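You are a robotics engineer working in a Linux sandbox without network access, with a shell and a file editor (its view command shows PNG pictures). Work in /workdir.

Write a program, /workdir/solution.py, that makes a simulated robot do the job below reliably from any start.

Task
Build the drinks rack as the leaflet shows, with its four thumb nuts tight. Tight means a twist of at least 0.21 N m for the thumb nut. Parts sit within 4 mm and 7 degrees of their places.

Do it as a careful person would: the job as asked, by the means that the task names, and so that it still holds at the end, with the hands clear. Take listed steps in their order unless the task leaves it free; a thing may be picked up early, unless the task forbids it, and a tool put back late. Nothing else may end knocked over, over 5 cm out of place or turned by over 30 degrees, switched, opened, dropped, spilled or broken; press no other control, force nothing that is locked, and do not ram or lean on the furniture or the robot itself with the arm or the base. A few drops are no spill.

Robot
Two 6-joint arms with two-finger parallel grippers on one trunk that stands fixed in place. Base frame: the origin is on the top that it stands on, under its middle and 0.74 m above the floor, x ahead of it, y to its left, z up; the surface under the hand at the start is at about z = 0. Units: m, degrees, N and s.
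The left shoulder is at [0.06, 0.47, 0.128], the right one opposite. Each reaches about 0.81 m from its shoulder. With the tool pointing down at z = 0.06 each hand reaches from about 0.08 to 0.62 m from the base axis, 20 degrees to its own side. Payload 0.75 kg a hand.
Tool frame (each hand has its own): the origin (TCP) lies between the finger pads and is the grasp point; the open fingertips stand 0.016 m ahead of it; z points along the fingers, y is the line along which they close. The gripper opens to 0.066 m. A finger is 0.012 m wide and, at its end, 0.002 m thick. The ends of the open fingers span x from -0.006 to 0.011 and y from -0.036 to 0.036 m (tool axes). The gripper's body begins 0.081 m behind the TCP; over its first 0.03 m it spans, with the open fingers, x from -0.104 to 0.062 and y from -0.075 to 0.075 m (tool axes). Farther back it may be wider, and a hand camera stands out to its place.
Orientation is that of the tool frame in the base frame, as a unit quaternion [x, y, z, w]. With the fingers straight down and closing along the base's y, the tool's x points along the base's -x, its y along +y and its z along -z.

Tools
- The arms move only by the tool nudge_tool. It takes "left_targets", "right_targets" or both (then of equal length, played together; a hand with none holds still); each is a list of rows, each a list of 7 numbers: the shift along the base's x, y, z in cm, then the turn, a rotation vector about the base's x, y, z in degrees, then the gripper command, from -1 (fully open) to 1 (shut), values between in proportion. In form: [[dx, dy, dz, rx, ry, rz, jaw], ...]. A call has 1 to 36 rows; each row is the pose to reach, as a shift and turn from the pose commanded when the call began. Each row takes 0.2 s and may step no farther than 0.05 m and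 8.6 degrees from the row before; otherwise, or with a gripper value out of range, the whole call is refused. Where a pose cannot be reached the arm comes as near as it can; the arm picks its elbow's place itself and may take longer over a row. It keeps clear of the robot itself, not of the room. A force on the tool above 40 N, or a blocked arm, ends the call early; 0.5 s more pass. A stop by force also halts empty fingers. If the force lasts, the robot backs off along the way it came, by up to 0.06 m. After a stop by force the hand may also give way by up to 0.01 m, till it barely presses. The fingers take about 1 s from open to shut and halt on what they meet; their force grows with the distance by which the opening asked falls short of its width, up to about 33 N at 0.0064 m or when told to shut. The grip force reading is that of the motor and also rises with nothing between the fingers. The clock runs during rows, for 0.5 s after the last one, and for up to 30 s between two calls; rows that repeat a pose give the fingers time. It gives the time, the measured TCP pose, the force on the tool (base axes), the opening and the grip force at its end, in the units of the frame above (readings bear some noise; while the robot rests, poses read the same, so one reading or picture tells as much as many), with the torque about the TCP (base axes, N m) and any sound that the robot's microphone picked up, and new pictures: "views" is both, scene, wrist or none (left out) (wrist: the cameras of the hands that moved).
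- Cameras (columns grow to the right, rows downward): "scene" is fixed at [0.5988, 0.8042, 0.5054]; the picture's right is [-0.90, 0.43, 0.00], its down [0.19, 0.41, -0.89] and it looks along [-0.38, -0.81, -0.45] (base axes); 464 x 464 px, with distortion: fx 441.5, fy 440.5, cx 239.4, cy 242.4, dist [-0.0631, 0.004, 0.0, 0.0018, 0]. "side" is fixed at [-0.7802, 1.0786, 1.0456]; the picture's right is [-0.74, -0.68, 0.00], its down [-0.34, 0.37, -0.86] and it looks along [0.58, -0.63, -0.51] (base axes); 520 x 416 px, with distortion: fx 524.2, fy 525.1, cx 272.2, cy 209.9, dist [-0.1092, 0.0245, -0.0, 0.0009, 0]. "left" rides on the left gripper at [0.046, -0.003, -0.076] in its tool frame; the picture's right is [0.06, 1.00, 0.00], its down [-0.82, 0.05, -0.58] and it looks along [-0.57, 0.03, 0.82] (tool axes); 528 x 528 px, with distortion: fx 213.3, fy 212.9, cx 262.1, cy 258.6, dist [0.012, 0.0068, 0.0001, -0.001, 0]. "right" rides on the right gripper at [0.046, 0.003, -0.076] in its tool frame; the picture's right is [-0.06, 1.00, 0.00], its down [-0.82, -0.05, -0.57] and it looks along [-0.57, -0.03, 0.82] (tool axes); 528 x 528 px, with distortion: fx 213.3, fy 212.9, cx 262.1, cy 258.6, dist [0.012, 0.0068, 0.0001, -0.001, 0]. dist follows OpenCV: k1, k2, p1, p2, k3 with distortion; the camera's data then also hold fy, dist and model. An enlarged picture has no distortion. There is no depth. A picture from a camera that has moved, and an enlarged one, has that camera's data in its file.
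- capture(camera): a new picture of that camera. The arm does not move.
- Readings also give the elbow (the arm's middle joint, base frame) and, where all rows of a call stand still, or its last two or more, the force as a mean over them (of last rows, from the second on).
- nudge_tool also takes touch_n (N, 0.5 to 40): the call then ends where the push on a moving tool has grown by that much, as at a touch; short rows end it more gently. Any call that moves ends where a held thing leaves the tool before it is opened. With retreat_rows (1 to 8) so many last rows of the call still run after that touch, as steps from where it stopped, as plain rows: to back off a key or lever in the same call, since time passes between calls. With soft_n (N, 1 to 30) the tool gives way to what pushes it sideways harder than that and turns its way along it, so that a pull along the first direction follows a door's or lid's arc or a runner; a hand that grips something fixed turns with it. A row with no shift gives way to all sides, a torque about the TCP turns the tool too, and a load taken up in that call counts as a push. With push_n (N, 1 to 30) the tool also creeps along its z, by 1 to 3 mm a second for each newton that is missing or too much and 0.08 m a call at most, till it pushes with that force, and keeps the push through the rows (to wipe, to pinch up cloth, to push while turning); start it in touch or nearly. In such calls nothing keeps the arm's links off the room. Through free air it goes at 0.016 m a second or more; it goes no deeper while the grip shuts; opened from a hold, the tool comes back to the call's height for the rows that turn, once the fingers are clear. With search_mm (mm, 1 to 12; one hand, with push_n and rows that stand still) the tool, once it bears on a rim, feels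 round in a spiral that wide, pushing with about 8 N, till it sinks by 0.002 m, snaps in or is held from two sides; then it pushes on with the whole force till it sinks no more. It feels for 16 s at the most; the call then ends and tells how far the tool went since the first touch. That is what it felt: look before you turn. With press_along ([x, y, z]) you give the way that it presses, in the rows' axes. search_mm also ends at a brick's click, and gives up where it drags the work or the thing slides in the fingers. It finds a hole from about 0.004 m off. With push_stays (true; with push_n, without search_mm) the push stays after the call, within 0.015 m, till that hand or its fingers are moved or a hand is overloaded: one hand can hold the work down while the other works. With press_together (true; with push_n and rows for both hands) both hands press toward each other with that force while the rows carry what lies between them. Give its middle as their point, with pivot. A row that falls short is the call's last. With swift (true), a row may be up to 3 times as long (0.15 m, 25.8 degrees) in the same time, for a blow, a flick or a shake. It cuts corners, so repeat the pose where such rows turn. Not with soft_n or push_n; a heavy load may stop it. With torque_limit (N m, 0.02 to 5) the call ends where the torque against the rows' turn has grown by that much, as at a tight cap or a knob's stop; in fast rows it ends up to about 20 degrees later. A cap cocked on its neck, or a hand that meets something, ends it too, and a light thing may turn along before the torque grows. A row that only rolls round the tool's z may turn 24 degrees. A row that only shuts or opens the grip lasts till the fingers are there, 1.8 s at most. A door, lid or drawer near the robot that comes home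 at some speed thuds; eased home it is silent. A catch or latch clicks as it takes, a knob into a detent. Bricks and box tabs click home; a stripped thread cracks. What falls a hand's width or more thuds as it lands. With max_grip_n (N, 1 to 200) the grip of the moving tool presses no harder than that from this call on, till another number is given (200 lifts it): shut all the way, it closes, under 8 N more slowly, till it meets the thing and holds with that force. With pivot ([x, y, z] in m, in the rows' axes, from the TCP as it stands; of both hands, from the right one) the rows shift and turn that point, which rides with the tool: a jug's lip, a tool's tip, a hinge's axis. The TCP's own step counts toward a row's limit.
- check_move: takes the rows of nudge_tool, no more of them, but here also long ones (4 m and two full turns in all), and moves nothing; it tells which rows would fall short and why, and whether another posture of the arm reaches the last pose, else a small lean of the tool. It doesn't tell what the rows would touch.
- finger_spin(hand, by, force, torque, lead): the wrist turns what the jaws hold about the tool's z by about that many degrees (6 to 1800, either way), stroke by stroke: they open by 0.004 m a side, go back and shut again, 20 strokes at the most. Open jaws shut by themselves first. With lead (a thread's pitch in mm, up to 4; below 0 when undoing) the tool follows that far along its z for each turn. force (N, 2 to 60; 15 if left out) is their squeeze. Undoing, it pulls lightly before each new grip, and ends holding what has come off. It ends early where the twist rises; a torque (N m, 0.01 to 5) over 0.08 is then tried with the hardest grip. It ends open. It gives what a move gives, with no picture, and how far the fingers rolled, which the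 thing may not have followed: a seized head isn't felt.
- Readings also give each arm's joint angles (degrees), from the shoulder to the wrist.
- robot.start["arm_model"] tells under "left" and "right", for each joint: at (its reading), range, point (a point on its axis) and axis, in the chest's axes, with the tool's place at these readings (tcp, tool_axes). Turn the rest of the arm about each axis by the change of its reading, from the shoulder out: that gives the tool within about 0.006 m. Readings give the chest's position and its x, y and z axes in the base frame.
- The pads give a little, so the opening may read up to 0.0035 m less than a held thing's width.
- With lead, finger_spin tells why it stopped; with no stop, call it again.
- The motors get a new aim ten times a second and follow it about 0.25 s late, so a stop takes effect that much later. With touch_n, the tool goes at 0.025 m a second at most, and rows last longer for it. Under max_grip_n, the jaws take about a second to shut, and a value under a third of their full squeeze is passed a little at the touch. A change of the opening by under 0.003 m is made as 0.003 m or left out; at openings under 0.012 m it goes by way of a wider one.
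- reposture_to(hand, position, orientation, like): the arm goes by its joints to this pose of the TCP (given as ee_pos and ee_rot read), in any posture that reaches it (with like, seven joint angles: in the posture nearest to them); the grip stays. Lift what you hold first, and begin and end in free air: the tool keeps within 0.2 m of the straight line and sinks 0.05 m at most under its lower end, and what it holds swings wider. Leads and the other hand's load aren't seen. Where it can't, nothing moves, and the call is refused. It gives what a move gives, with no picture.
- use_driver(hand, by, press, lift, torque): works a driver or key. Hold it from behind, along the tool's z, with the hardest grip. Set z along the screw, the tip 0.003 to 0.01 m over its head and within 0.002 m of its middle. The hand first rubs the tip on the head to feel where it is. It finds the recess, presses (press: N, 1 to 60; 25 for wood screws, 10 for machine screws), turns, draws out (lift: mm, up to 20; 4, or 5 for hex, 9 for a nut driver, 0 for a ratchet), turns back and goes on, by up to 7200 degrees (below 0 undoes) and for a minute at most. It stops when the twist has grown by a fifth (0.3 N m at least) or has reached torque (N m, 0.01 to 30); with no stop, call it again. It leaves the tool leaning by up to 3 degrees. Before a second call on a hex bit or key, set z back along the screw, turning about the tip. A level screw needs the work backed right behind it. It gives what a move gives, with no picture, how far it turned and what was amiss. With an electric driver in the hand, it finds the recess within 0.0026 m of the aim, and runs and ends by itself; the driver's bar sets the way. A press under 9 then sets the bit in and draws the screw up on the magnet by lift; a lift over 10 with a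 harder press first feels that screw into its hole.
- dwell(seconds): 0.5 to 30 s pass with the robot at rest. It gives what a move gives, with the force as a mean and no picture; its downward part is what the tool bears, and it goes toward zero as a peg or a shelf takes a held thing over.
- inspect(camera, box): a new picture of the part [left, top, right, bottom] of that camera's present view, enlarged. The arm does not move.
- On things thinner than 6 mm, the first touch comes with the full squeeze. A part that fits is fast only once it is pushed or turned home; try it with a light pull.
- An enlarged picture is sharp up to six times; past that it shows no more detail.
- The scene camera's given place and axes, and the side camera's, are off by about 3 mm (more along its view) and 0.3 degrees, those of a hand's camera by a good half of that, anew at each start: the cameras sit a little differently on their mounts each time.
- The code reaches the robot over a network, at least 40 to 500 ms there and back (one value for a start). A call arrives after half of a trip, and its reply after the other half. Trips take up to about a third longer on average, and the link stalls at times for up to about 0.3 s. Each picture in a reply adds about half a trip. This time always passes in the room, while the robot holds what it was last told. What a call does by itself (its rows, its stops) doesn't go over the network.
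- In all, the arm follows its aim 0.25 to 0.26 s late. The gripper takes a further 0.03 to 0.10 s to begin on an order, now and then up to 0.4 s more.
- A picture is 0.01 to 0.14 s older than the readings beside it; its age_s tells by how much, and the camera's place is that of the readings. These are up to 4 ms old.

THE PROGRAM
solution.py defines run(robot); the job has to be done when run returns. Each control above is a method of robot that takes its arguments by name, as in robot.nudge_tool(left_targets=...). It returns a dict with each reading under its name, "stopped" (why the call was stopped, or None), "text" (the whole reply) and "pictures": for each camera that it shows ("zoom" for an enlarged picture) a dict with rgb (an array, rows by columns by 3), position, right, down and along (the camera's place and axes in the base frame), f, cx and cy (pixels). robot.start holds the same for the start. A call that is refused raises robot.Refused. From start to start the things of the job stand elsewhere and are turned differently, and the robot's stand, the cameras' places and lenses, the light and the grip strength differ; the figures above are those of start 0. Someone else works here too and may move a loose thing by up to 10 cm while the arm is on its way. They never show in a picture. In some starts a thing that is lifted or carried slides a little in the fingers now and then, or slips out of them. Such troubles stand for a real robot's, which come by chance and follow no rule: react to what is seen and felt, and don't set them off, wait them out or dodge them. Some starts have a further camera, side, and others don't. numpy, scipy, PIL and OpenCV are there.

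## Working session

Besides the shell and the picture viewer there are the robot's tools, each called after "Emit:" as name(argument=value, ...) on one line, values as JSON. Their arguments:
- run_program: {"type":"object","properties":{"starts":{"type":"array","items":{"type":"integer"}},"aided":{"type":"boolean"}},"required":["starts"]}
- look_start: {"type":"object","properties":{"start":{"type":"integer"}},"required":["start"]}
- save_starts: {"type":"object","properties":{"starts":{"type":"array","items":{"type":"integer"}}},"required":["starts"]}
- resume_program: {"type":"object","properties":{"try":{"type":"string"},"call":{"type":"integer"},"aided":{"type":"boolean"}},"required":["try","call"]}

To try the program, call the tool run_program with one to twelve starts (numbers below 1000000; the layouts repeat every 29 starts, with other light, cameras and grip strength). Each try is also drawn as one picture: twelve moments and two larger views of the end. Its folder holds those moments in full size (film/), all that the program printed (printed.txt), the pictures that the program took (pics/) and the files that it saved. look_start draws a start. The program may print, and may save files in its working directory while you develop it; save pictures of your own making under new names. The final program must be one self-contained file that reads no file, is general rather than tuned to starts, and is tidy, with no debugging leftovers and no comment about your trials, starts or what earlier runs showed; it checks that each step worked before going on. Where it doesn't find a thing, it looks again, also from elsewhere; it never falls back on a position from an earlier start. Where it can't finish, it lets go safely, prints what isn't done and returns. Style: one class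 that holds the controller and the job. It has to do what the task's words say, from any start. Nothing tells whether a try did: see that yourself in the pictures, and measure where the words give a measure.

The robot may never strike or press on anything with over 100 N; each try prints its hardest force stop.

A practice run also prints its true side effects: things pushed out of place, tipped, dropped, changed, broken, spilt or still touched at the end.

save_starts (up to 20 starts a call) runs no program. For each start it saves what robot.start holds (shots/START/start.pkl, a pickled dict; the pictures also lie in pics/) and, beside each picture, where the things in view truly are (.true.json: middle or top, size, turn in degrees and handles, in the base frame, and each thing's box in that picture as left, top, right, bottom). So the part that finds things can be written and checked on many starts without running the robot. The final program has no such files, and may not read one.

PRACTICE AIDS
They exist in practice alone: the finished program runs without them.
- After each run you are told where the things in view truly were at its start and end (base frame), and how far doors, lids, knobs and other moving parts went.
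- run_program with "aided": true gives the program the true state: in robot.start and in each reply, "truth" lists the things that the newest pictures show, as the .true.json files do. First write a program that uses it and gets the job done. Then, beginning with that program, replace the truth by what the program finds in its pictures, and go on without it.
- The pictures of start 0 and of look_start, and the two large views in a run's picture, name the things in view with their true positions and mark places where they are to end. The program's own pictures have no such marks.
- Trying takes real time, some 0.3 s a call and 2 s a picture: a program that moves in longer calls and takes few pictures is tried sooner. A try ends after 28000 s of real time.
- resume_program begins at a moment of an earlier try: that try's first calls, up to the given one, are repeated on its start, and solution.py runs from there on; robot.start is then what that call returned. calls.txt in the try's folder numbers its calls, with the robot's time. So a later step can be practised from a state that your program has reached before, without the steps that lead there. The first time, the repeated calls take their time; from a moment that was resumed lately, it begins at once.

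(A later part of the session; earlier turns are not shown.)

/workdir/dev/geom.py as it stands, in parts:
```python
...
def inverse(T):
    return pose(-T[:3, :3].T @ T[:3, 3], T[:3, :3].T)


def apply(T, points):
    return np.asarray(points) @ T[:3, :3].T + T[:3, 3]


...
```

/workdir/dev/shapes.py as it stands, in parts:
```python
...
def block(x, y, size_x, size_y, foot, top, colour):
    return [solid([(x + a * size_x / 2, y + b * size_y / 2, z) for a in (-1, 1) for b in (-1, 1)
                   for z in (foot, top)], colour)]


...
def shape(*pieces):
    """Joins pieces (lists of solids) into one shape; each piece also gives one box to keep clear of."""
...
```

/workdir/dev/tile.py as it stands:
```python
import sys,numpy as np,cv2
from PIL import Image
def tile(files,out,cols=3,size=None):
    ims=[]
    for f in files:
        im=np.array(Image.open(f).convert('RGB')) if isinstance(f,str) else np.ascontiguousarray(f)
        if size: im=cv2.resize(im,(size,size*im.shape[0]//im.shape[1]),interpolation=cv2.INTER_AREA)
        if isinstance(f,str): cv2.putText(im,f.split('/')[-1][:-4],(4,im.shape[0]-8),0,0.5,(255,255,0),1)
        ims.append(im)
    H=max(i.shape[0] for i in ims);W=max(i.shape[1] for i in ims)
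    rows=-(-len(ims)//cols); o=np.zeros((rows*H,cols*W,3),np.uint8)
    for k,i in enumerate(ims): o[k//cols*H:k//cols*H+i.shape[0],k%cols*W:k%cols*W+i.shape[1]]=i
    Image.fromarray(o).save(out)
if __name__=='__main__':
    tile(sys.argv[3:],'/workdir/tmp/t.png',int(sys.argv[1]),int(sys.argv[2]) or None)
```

```bash
cd /workdir; cat runs/013_start0/out.txt | cut -c1-220
```

```text
   6.3   REPLY right None ["right joints allow a turn about the tool's z of: [180.0, -160.0]"]
   6.3   trail right [ -0.6   -0.6  -11.9   -1.54   1.29   0.1 ] [ 1.  1. -1.  1. -1. -1.] [0.22 0.15 0.33 0.17 0.15 0.17]
   6.3   pic1 right base score 0.81 n 536 surprise 1.6 [16.19  3.03 -1.92 -0.75  0.15  4.15] 
   6.3   pic1 right tray score 1.00 n 18 surprise 0.5 [ 2.58 -1.44 -2.22  0.09 -0.3   0.31] REJECT
  11.2   REPLY right None ["right joints allow a turn about the tool's z of: [100.0, -250.0]"]
  11.2   trail right [-0.57  1.   -0.88  0.19  0.09  0.24] [ 1.  1. -1. -1.  1.  1.] [0.22 0.11 0.35 0.17 0.16 0.16]
  11.2   pic2 right base score 0.79 n 688 surprise 0.8 [-0.25 -1.5   0.9   0.43  0.08 -0.16] 
  11.2   pic2 right tray score 0.98 n 245 surprise 0.5 [-2.31 -1.02 -1.08 -0.07 -0.1   0.13] 
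  16.2   REPLY right None ["right joints allow a turn about the tool's z of: [200.0, -140.0]"]
  16.2   trail right [ 0.78 -0.77 -0.34 -0.34  0.16 -0.43] [-1.  1. -1.  1.  1. -1.] [0.22 0.11 0.35 0.17 0.21 0.17]
  16.2   pic3 right base score 0.68 n 459 surprise 0.8 [-0.46 -0.71 -0.7  -0.   -0.03  0.  ] 
  21.3   REPLY right None ["right joints allow a turn about the tool's z of: [130.0, -210.0]"]
  21.3   trail right [ 1.57  0.92 -1.6   0.15 -0.24  0.54] [-1. -1.  1. -1. -1.  1.] [0.21 0.12 0.35 0.17 0.18 0.22]
  21.3   pic4 right base score 0.73 n 610 surprise 0.6 [ 0.65 -0.12 -0.58  0.09  0.11  0.03] 
  21.3   pic4 right tray score 0.83 n 757 surprise 0.6 [-0.31 -0.29  0.06  0.   -0.06  0.1 ] 
  25.4   REPLY right None ["right joints allow a turn about the tool's z of: [90.0, -250.0]"]
  25.4   trail right [-1.97 -0.66  0.84  0.26  0.27 -0.03] [ 1.  1.  1. -1. -1.  1.] [0.21 0.13 0.3  0.17 0.1  0.27]
  25.4   pic5 right base score 0.89 n 161 surprise 1.1 [-0.1  -0.48 -1.34  0.2   0.06 -0.01] 
  25.4   pic5 right tray score 0.93 n 265 surprise 0.3 [-0.09 -0.13  0.2  -0.03  0.03  0.01] 
  32.5   REPLY right None ["right joints allow a turn about the tool's z of: [260.0, -80.0]"]
  32.5   trail right [-0.46 -0.67 -1.74 -0.54  0.27 -0.11] [-1.  1. -1.  1.  1. -1.] [0.2  0.17 0.3  0.13 0.1  0.27]
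  32.5   pic6 right base score 0.74 n 501 surprise 0.4 [-0.11 -0.29 -0.07 -0.    0.05  0.03] 
  35.9   REPLY right None ["right joints allow a turn about the tool's z of: [280.0, -60.0]"]
  35.9   trail right [ 0.33 -0.18  0.52  0.01 -0.09  0.13] [-1. -1.  1.  1.  1. -1.] [0.2  0.17 0.31 0.13 0.08 0.3 ]
  35.9   pic7 right base score 0.83 n 155 surprise 0.4 [-0.44  0.09 -0.06  0.04 -0.02 -0.04] 
  35.9 unreachable [0.3, -0.3, 0.28]
  44.3   REPLY right None ["right joints allow a turn about the tool's z of: [130.0, -210.0]"]
  47.8   REPLY right None ["right joints allow a turn about the tool's z of: [70.0, -270.0]"]
  47.8   trail right [ 0.65 -0.03 -0.58  0.14  0.02  0.08] [ 1. -1.  1. -1. -1.  1.] [0.2  0.17 0.33 0.12 0.08 0.3 ]
  47.8   pic8 right base score 0.84 n 456 surprise 0.3 [ 0.1   0.16  0.03  0.03  0.01 -0.01] 
  47.8   pic8 right tray score 0.81 n 787 surprise 0.4 [-0.07  0.09 -0.02 -0.   -0.01 -0.05] 
  51.3   REPLY right None ["right joints allow a turn about the tool's z of: [140.0, -200.0]"]
  51.3   trail right [ 1.27  0.65 -0.04 -0.26 -0.22 -0.33] [-1. -1.  1. -1.  1. -1.] [0.22 0.17 0.33 0.13 0.07 0.31]
  51.3 [ 0.79  0.16 -0.17 -3.23  0.41 -1.68] [ 0.67  2.   -0.21 -0.12  0.02  0.1 ] [-0.16 -0.14  1.05 -0.06 -0.04 -0.04] [ 0.   -0.   -0.   -0.05  0.   -0.  ]
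  51.3 [0.52 0.43 0.36 0.12 0.13 0.27 3.28 3.03 1.24 0.2  0.21 0.33 0.53 0.77 0.77 0.1  0.14 0.17 0.   0.03 0.07 0.16 0.18 0.2  0.03 0.03 0.04 0.08 0.07 0.08]
  51.3 [[-0.1  -0.73 -0.36  0.14  0.04 -0.18]
 [ 0.23  0.17  0.33  0.13  0.08  0.34]
 [ 0.    0.08  0.    0.    0.    0.  ]
 [ 0.   -0.17 -0.01 -0.95 -0.95  0.  ]]
  54.4   REPLY left None ["left joints allow a turn about the tool's z of: [160.0, -180.0]"]
  54.4   trail left [ -0.     0.7  -12.3    1.26   1.37   0.28] [-1.  1. -1. -1. -1.  1.] [0.22 0.15 0.33 0.17 0.15 0.17]
  54.4   pic9 left base score 0.78 n 427 surprise 1.6 [-1.64 11.45  8.68 -1.48  1.36 -3.22] 
  54.4   pic9 left tray score 0.81 n 234 surprise 0.7 [ 0.92 -0.26  0.82 -0.    0.23  0.05] 
  59.3   REPLY left None ["left joints allow a turn about the tool's z of: [250.0, -100.0]"]
  59.3   trail left [-1.48 -0.58 -1.1   0.38  0.07 -0.4 ] [-1.  1. -1.  1.  1. -1.] [0.24 0.11 0.36 0.16 0.15 0.19]
  59.3   pic10 left base score 0.77 n 713 surprise 1.5 [ 2.83  0.47  1.    0.12  0.35 -0.16] 
  59.3   pic10 left tray score 0.96 n 147 surprise 1.0 [-0.    0.92 -0.17 -0.12 -0.01 -0.15] 
  64.3   REPLY left None ["left joints allow a turn about the tool's z of: [140.0, -200.0]"]
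  64.3   trail left [ 0.34  0.49  0.46  0.13 -0.36  0.32] [ 1.  1. -1. -1.  1.  1.] [0.23 0.12 0.36 0.16 0.13 0.23]
  64.3   pic11 left base score 0.72 n 661 surprise 0.9 [-1.2   0.29  0.45 -0.08 -0.05 -0.01] 
  64.3   pic11 left tray score 0.79 n 400 surprise 0.7 [-0.4   0.02 -0.05 -0.01  0.05  0.13] 
  69.2   REPLY left None ["left joints allow a turn about the tool's z of: [210.0, -130.0]"]
  69.2   trail left [ 0.76 -2.43  2.31 -0.41 -0.23 -0.37] [ 1. -1.  1.  1. -1. -1.] [0.25 0.11 0.36 0.15 0.13 0.27]
  69.2   pic12 left base score 0.77 n 323 surprise 0.8 [ 0.76 -0.67 -0.66  0.06 -0.06 -0.03] 
  73.2   REPLY left None ["left joints allow a turn about the tool's z of: [250.0, -90.0]"]
  73.2   trail left [ 0.17  0.65 -1.27 -0.19  0.41  0.18] [-1.  1.  1.  1. -1. -1.] [0.25 0.13 0.48 0.17 0.13 0.29]
  73.2   pic13 left base score 0.87 n 127 surprise 1.2 [ 0.67  0.57  1.55 -0.08  0.14  0.01] 
  80.2   REPLY left None ["left joints allow a turn about the tool's z of: [90.0, -260.0]"]
  80.2   trail left [ 0.69 -0.29 -0.53  0.4  -0.04  0.29] [ 1.  1. -1. -1.  1.  1.] [0.27 0.13 0.47 0.12 0.13 0.29]
  80.2   pic14 left base score 0.76 n 550 surprise 0.4 [-0.23  0.09  0.03  0.01  0.06  0.03] 
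  80.2   pic14 left tray score 0.90 n 127 surprise 0.9 [ 0.22  0.32 -0.6   0.01  0.11  0.07] 
  83.9   REPLY left None ["left joints allow a turn about the tool's z of: [60.0, -280.0]"]
  83.9   trail left [-0.05 -0.31  0.25 -0.27 -0.33  0.05] [ 1. -1.  1. -1.  1.  1.] [0.28 0.13 0.42 0.11 0.11 0.33]
  83.9   pic15 left base score 0.79 n 295 surprise 0.9 [ 0.48  0.77  0.11 -0.04  0.12  0.09] 
  83.9   pic15 left tray score 0.89 n 64 surprise 0.7 [ 0.07 -0.46 -0.01  0.06 -0.01 -0.01] REJECT
  83.9 unreachable [0.3, 0.3, 0.28]
  92.4   REPLY left None ["left joints allow a turn about the tool's z of: [210.0, -130.0]"]
  95.9   REPLY left None ["left joints allow a turn about the tool's z of: [270.0, -70.0]"]
  95.9   trail left [ 1.51  1.26  2.02 -0.19 -0.25 -0.06] [-1. -1. -1.  1. -1. -1.] [0.28 0.12 0.41 0.11 0.1  0.32]
  95.9   pic16 left base score 0.78 n 198 surprise 0.5 [-0.36 -0.21 -0.23  0.05 -0.05 -0.01] 
  99.4   REPLY left None ["left joints allow a turn about the tool's z of: [200.0, -140.0]"]
  99.4   trail left [-0.69 -0.29 -1.32  0.2   0.39 -0.09] [ 1. -1.  1.  1.  1.  1.] [0.31 0.12 0.38 0.11 0.11 0.35]
  99.4 [-0.08 -0.22  0.36  0.85  1.32  3.04] [ 2.72 -1.62  2.44  0.04  0.04 -0.01] [ 0.43  0.54 -3.92 -0.02 -0.04 -0.01] [ 0.   -0.01  0.01  0.08 -0.01 -0.  ]
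  99.4 [0.43 0.45 0.37 0.14 0.14 0.28 3.93 2.44 1.34 0.24 0.21 0.33 0.42 0.82 0.82 0.11 0.14 0.17 0.   0.02 0.07 0.17 0.17 0.2  0.03 0.03 0.04 0.08 0.08 0.09]
  99.4 [[-0.06 -0.78 -0.25  0.   -0.2  -0.16]
 [ 0.32  0.12  0.37  0.11  0.09  0.35]
 [ 0.    0.07  0.    0.    0.    0.  ]
 [ 0.   -0.09 -0.02 -0.82 -0.34  0.  ]]
 104.5   REPLY right None ["right joints allow a turn about the tool's z of: [250.0, -90.0]"]
 104.5   trail right [-1.21 -0.42  0.83  0.26 -0.11  0.09] [-1. -1.  1.  1. -1. -1.] [0.23 0.17 0.33 0.13 0.08 0.34]
 107.6   REPLY left None ["left joints allow a turn about the tool's z of: [230.0, -120.0]"]
 107.6   trail left [-1.53 -0.04 -1.33 -0.   -0.22 -0.05] [-1.  1. -1. -1. -1. -1.] [0.32 0.12 0.37 0.11 0.09 0.35]
 107.6   pic17 right base score 0.86 n 176 surprise 0.6 [ 0.69 -0.43 -0.09 -0.01  0.03  0.11] 
 112.8   REPLY left None ["left joints allow a turn about the tool's z of: [320.0, -30.0]"]
 112.8   trail left [ 1.13 -0.56 -0.03 -0.07  0.07  0.14] [ 1.  1. -1. -1.  1. -1.] [0.3  0.15 0.42 0.13 0.06 0.34]
 112.8   pic18 right base score 0.84 n 177 surprise 0.3 [ 0.06 -0.06  0.02 -0.03 -0.01  0.02] 
 119.8   REPLY left None ["left joints allow a turn about the tool's z of: [160.0, -180.0]"]
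 121.5   REPLY left None ["left joints allow a turn about the tool's z of: [140.0, -210.0]"]
 121.5   trail left [-0.82  2.17  0.07  0.42  0.08  0.14] [-1. -1.  1.  1. -1.  1.] [0.3  0.14 0.42 0.13 0.05 0.34]
 121.5   pic19 right base score 0.83 n 177 surprise 0.5 [-0.03  0.03  0.09 -0.04 -0.02  0.01] 
 121.5 [358.13 -65.04   0.  ] [ 404.1  -390.25   -0.01] [0.405, -0.39, 0.038]
```

```bash
cd /workdir/runs/013_start0; python3 ../../dev/tile.py 4 396 right4.png right5.png right6.png left4.png left5.png left6.png left8.png right8.png hand0.png hand1.png hand2.png fit002.jpg
```

```text
(no output)
```

View /workdir/tmp/t.png

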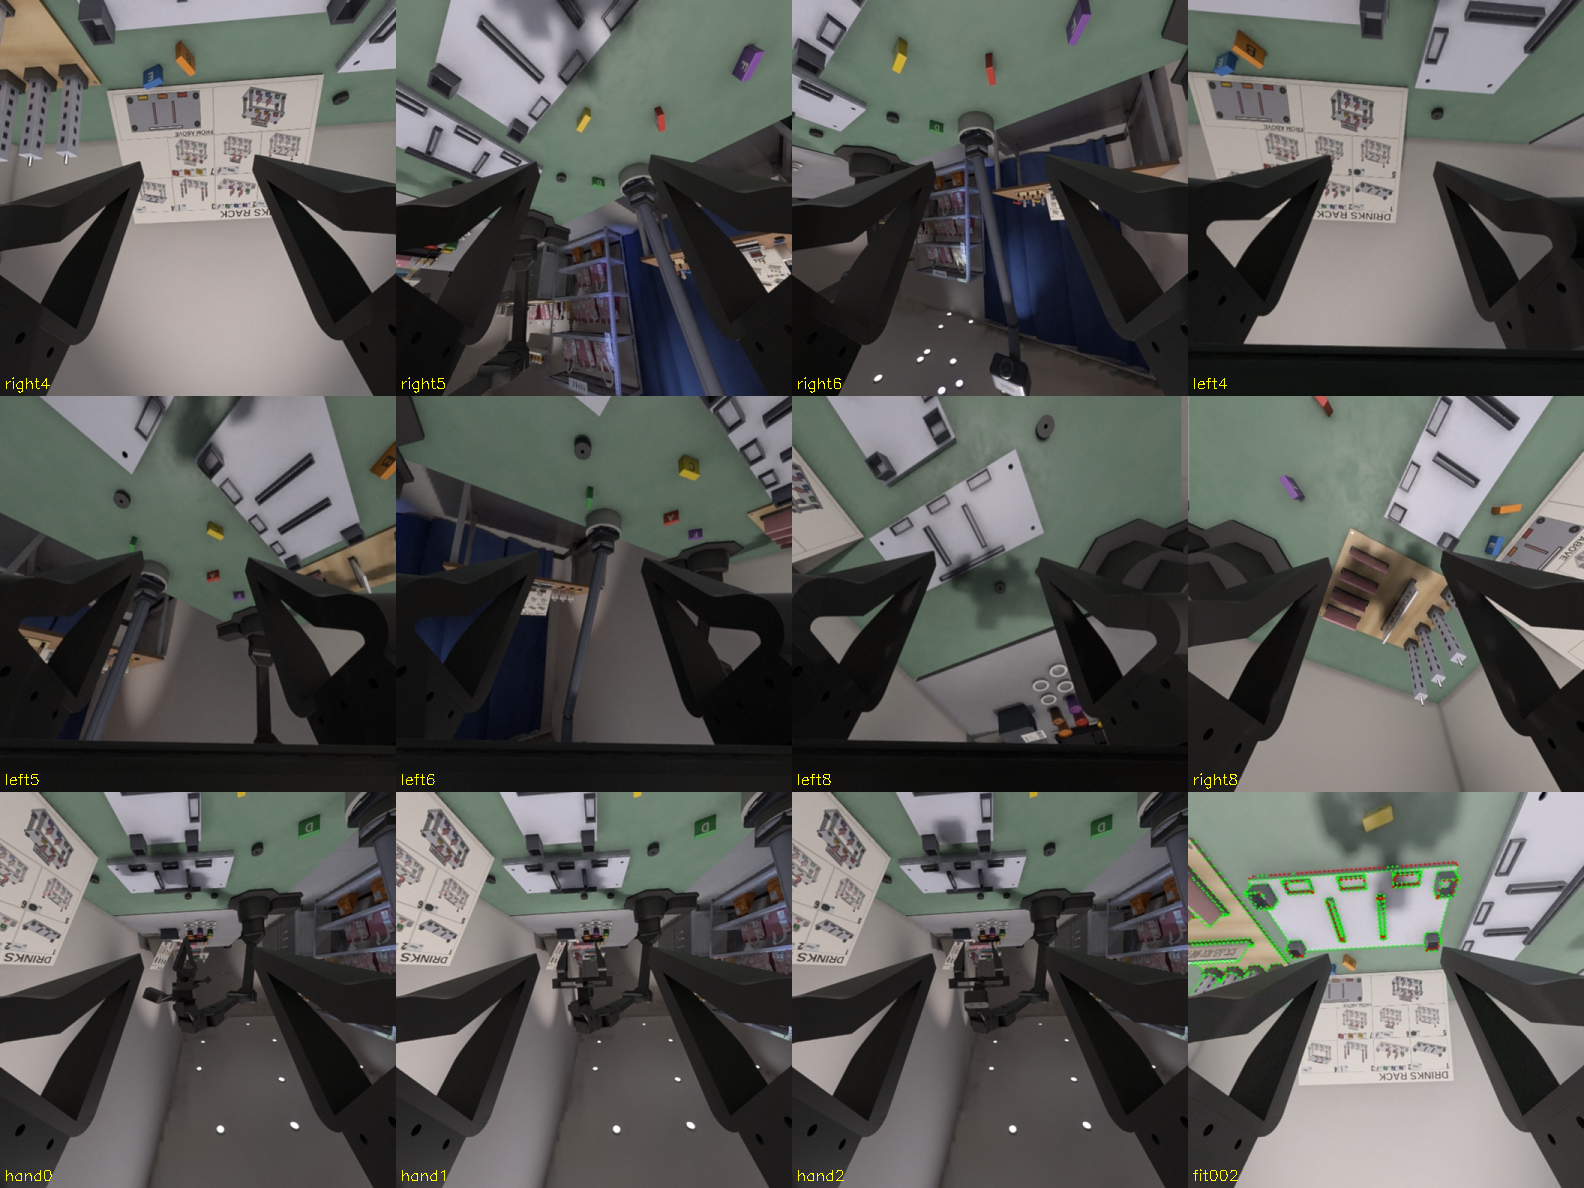

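```bash
cd /workdir/dev; cat > ov.py <<'EOF'
from devlog import *
from tile import tile
def load(run): return pickle.load(open(f'/workdir/runs/{run}/kept.pkl','rb'))
def ground(k,uv,z=0):
    d=k['cam'][:3,:3]@np.r_[(np.array(uv)-k['centre'])/k['f'],1]; o=k['cam'][:3,3]; return o+d*(z-o[2])/d[2]
def tri(*obs):
    A=np.zeros((3,3)); b=np.zeros(3)
    for k,uv in obs:
        d=k['cam'][:3,:3]@np.r_[(np.array(uv)-k['centre'])/k['f'],1]; d/=np.linalg.norm(d); M=np.eye(3)-np.outer(d,d); A+=M; b+=M@k['cam'][:3,3]
    return np.linalg.solve(A,b)
def wire(k,items,scale=1,crop=None):
    im=cv2.resize((255*(k['rgb']/255.)**.6).astype(np.uint8),None,fx=scale,fy=scale,interpolation=cv2.INTER_CUBIC); W=inverse(k['cam'])
    for form,T in items:
        for e in apply(W@T,form.edges):
            if e[:,2].min()<.02: continue
            u=((e[:,:2]/e[:,2:]*k['f']+k['centre']+.5)*scale-.5)*16
            cv2.line(im,tuple(u[0].astype(int).tolist()),tuple(u[1].astype(int).tolist()),(255,255,0),1,cv2.LINE_AA,4)
    if crop: im=im[crop[1]*scale:crop[3]*scale,crop[0]*scale:crop[2]*scale]
    return im
EOF
python3 - <<'EOF'
from ov import *
K,Tb,Tt=load('013_start0'); c=528/396
print(ground(K['right4'],np.array([108,90])*c)*1000,ground(K['right4'],np.array([323,75])*c)*1000,ground(K['left4'],np.array([220,86])*c)*1000)
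print(tri((K['left4'],np.array([207,222])*c),(K['right1'],np.array([1454-1188,1080-792])*c))*1000,tri((K['right4'],np.array([135,224])*c),(K['right1'],np.array([1299-1188,1086-792])*c))*1000)
for nm,a,b in(('foot top',(975-792,121),(603-396,522-396)),('polemid',(1013-792,328),(568-396,712-396))):
    print(nm,tri((K['right6'],np.array(a)*c),(K['left6'],np.array(b)*c))*1000)
print([ (ground(K['left8'],np.array([x-792,y-396])*c)*1000).round() for x,y in((1080,570),(1098,535),(1140,518),(1185,525))])
print([ (ground(K['left6'],np.array([x-396,y-396])*c)*1000).round() for x,y in((415,474),(570,512),(660,526),(790,555))])
print([ (ground(K['left8'],np.array([x-792,y-396])*c)*1000).round() for x,y in((916,680),(1055,628),(1181,410),(1181,510))])
H=shape(block(0,0,56,150,-125,-81,'nut'),block(-55,0,110,50,-140,-81,'nut'),block(32,0,64,40,-110,-70,'nut'),block(0,0,60,60,-200,-111,'nut'))
ims=[wire(K[f'hand{i}'],[(H,K[f'hand{i}']['frames']['left'][6])],4,(180,190,330,340)) for i in range(3)]
ims+=[wire(K[f'hand{i}'],[],4,(180,190,330,340)) for i in range(3)]
tile(ims,'/workdir/tmp/t.png',3,500)
EOF
```

```text
[ 545.92 -276.5     0.  ] [549.91 148.56   0.  ] [540.39 145.23   0.  ]
[697.38 146.35 263.48] [ 705.5  -282.56  266.62]
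foot top [-1.53 -0.88  2.38]
polemid [-160.69   -3.56  578.26]
[array([146., 426.,   0.]), array([ 93., 365.,   0.]), array([  9., 369.,   0.]), array([-75., 426.,   0.])]
[array([-102.,  408.,    0.]), array([-27.,  93.,   0.]), array([  70., -156.,    0.]), array([ 240., -745.,    0.])]
[array([721., 564.,   0.]), array([247., 563.,   0.]), array([-67., 226.,   0.]), array([-67., 391.,   0.])]
```

View /workdir/tmp/t.png

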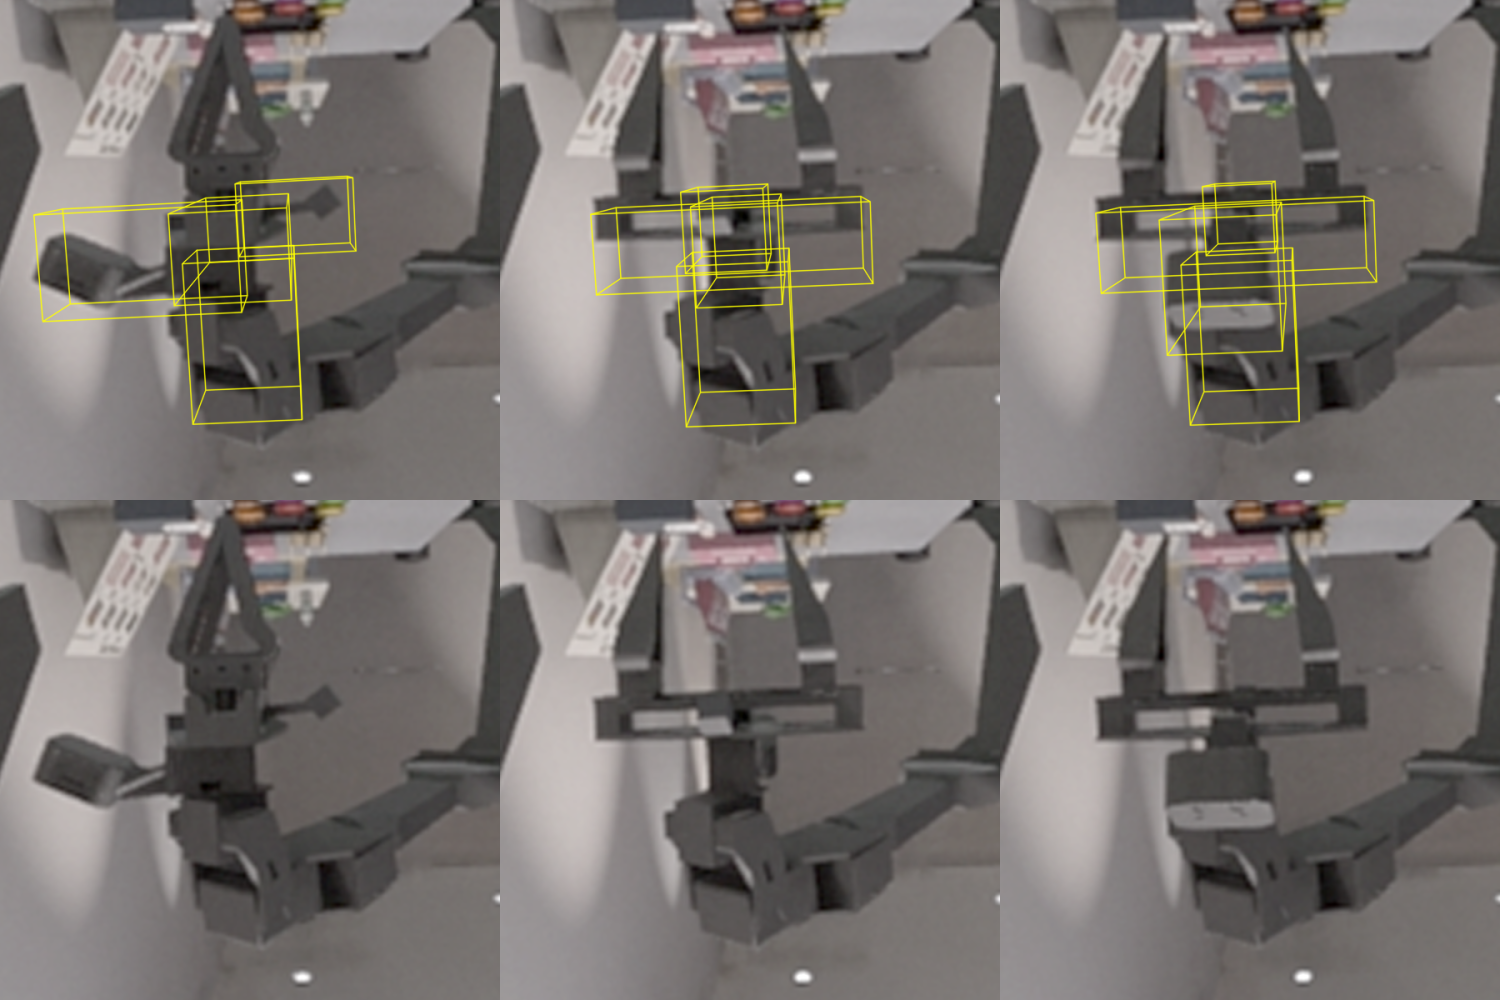

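```bash
cd /workdir/dev; python3 - <<'EOF'
from ov import *
K,Tb,Tt=load('013_start0')
ims=[wire(K['right1'],[],4,(150,110,400,200)),wire(K['right1'],[(SHAPES['base'],Tb)],4,(150,110,400,200)),wire(K['hand0'],[],4,(100,30,350,120)),wire(K['hand0'],[(SHAPES['base'],Tb)],4,(100,30,350,120))]
K,Tb,Tt=load('013_start2')
ims+=[wire(K['left0'],[],2,(10,0,510,180)),wire(K['left0'],[(SHAPES['base'],Tb)],2,(10,0,510,180))]
tile(ims,'/workdir/tmp/t.png',2,800)
EOF
ls /workdir/runs/00[4-9]*/*.png | head -60
```

```text
/workdir/runs/004_start0/film.png
/workdir/runs/005_start0/film.png
/workdir/runs/006_start0/film.png
/workdir/runs/006_start0/leaf.png
/workdir/runs/006_start0/z100_0.png
/workdir/runs/006_start0/z100_110.png
/workdir/runs/006_start0/z100_220.png
/workdir/runs/006_start0/z210_0.png
/workdir/runs/006_start0/z210_110.png
/workdir/runs/006_start0/z210_220.png
/workdir/runs/006_start0/z320_0.png
/workdir/runs/006_start0/z320_110.png
/workdir/runs/006_start0/z320_220.png
/workdir/runs/007_start0/base0.png
/workdir/runs/007_start0/base1.png
/workdir/runs/007_start0/deck0.png
/workdir/runs/007_start0/deck1.png
/workdir/runs/007_start0/deck2.png
/workdir/runs/007_start0/deck3.png
/workdir/runs/007_start0/film.png
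/workdir/runs/007_start0/tray0.png
/workdir/runs/007_start0/tray1.png
/workdir/runs/007_start0/tray2.png
/workdir/runs/008_start0/film.png
/workdir/runs/009_start0/baseA_0.png
/workdir/runs/009_start0/baseA_1.png
/workdir/runs/009_start0/baseA_2.png
/workdir/runs/009_start0/baseB_0.png
/workdir/runs/009_start0/baseB_1.png
/workdir/runs/009_start0/baseC_0.png
/workdir/runs/009_start0/baseC_1.png
/workdir/runs/009_start0/baseD_0.png
/workdir/runs/009_start0/baseD_1.png
/workdir/runs/009_start0/baseE_0.png
/workdir/runs/009_start0/baseE_1.png
/workdir/runs/009_start0/baseF_0.png
/workdir/runs/009_start0/baseF_1.png
/workdir/runs/009_start0/baseL_0.png
/workdir/runs/009_start0/baseL_1.png
/workdir/runs/009_start0/deckA_0.png
/workdir/runs/009_start0/deckA_1.png
/workdir/runs/009_start0/deckA_2.png
/workdir/runs/009_start0/deckB_0.png
/workdir/runs/009_start0/deckB_1.png
/workdir/runs/009_start0/deckC_0.png
/workdir/runs/009_start0/deckD_0.png
/workdir/runs/009_start0/deckE_0.png
/workdir/runs/009_start0/deckE_1.png
/workdir/runs/009_start0/deckF_0.png
/workdir/runs/009_start0/deckF_1.png
/workdir/runs/009_start0/deckG_0.png
/workdir/runs/009_start0/deckG_1.png
/workdir/runs/009_start0/deckH_0.png
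/workdir/runs/009_start0/deckH_1.png
/workdir/runs/009_start0/film.png
/workdir/runs/009_start0/fing-0.5_0.png
/workdir/runs/009_start0/fing-1_0.png
/workdir/runs/009_start0/fing0.4_0.png
/workdir/runs/009_start0/fing0.7_0.png
/workdir/runs/009_start0/fing0_0.png
```

View /workdir/tmp/t.png

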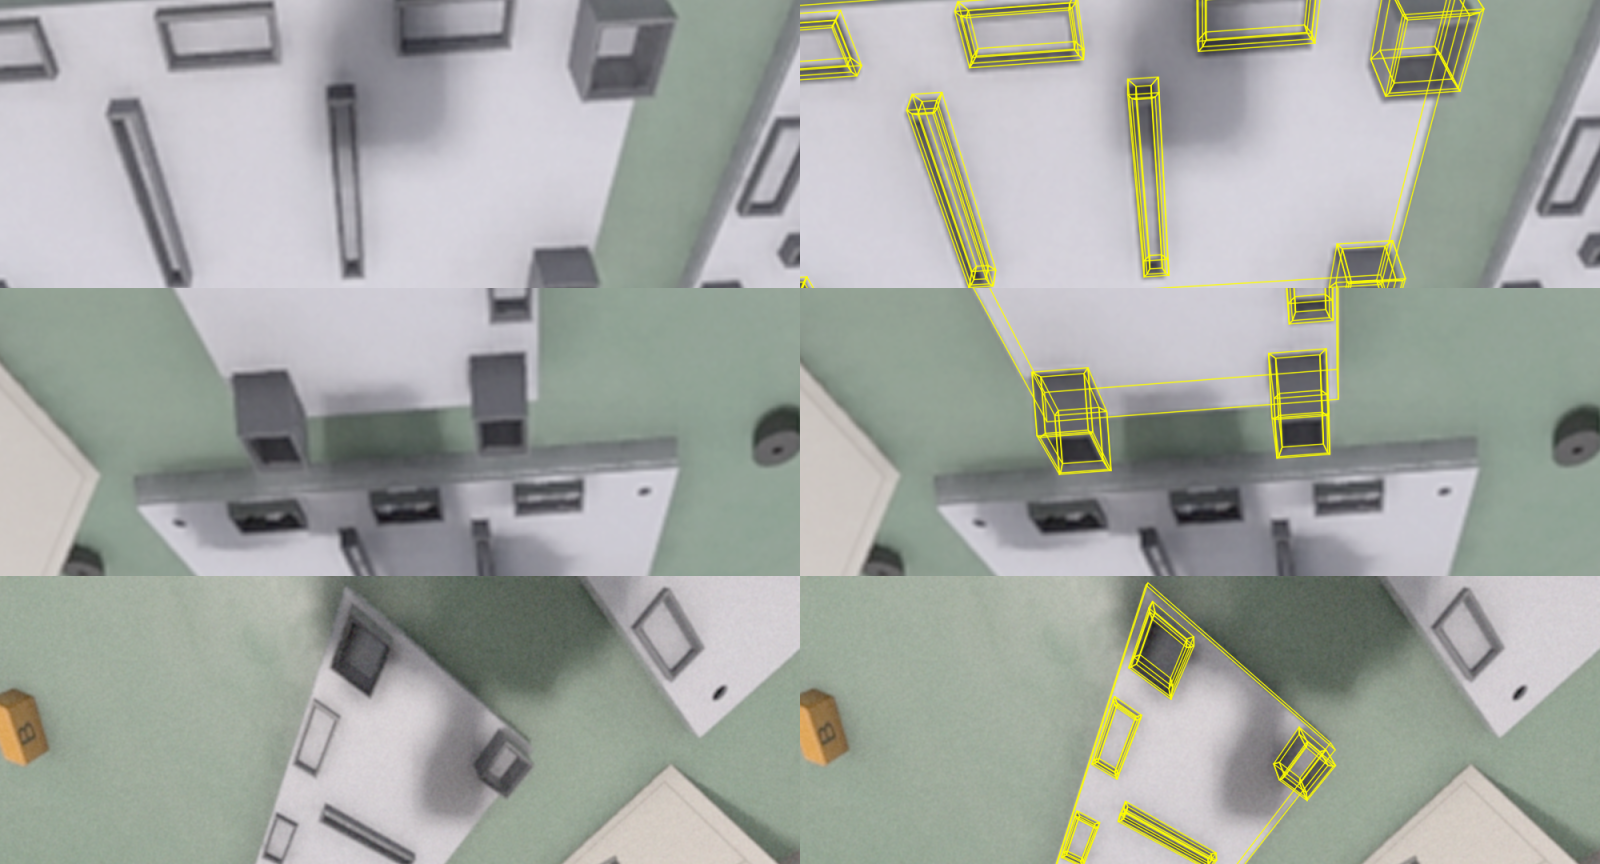

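```bash
cd /workdir/runs/009_start0; python3 ../../dev/tile.py 4 396 baseA_0.png baseB_0.png baseC_0.png baseD_0.png baseE_0.png baseF_0.png baseL_0.png baseL_1.png; cd ../006_start0; python3 -c "
from PIL import Image; im=Image.open('leaf.png'); print(im.size)"
```

```text
(1584, 1584)
```

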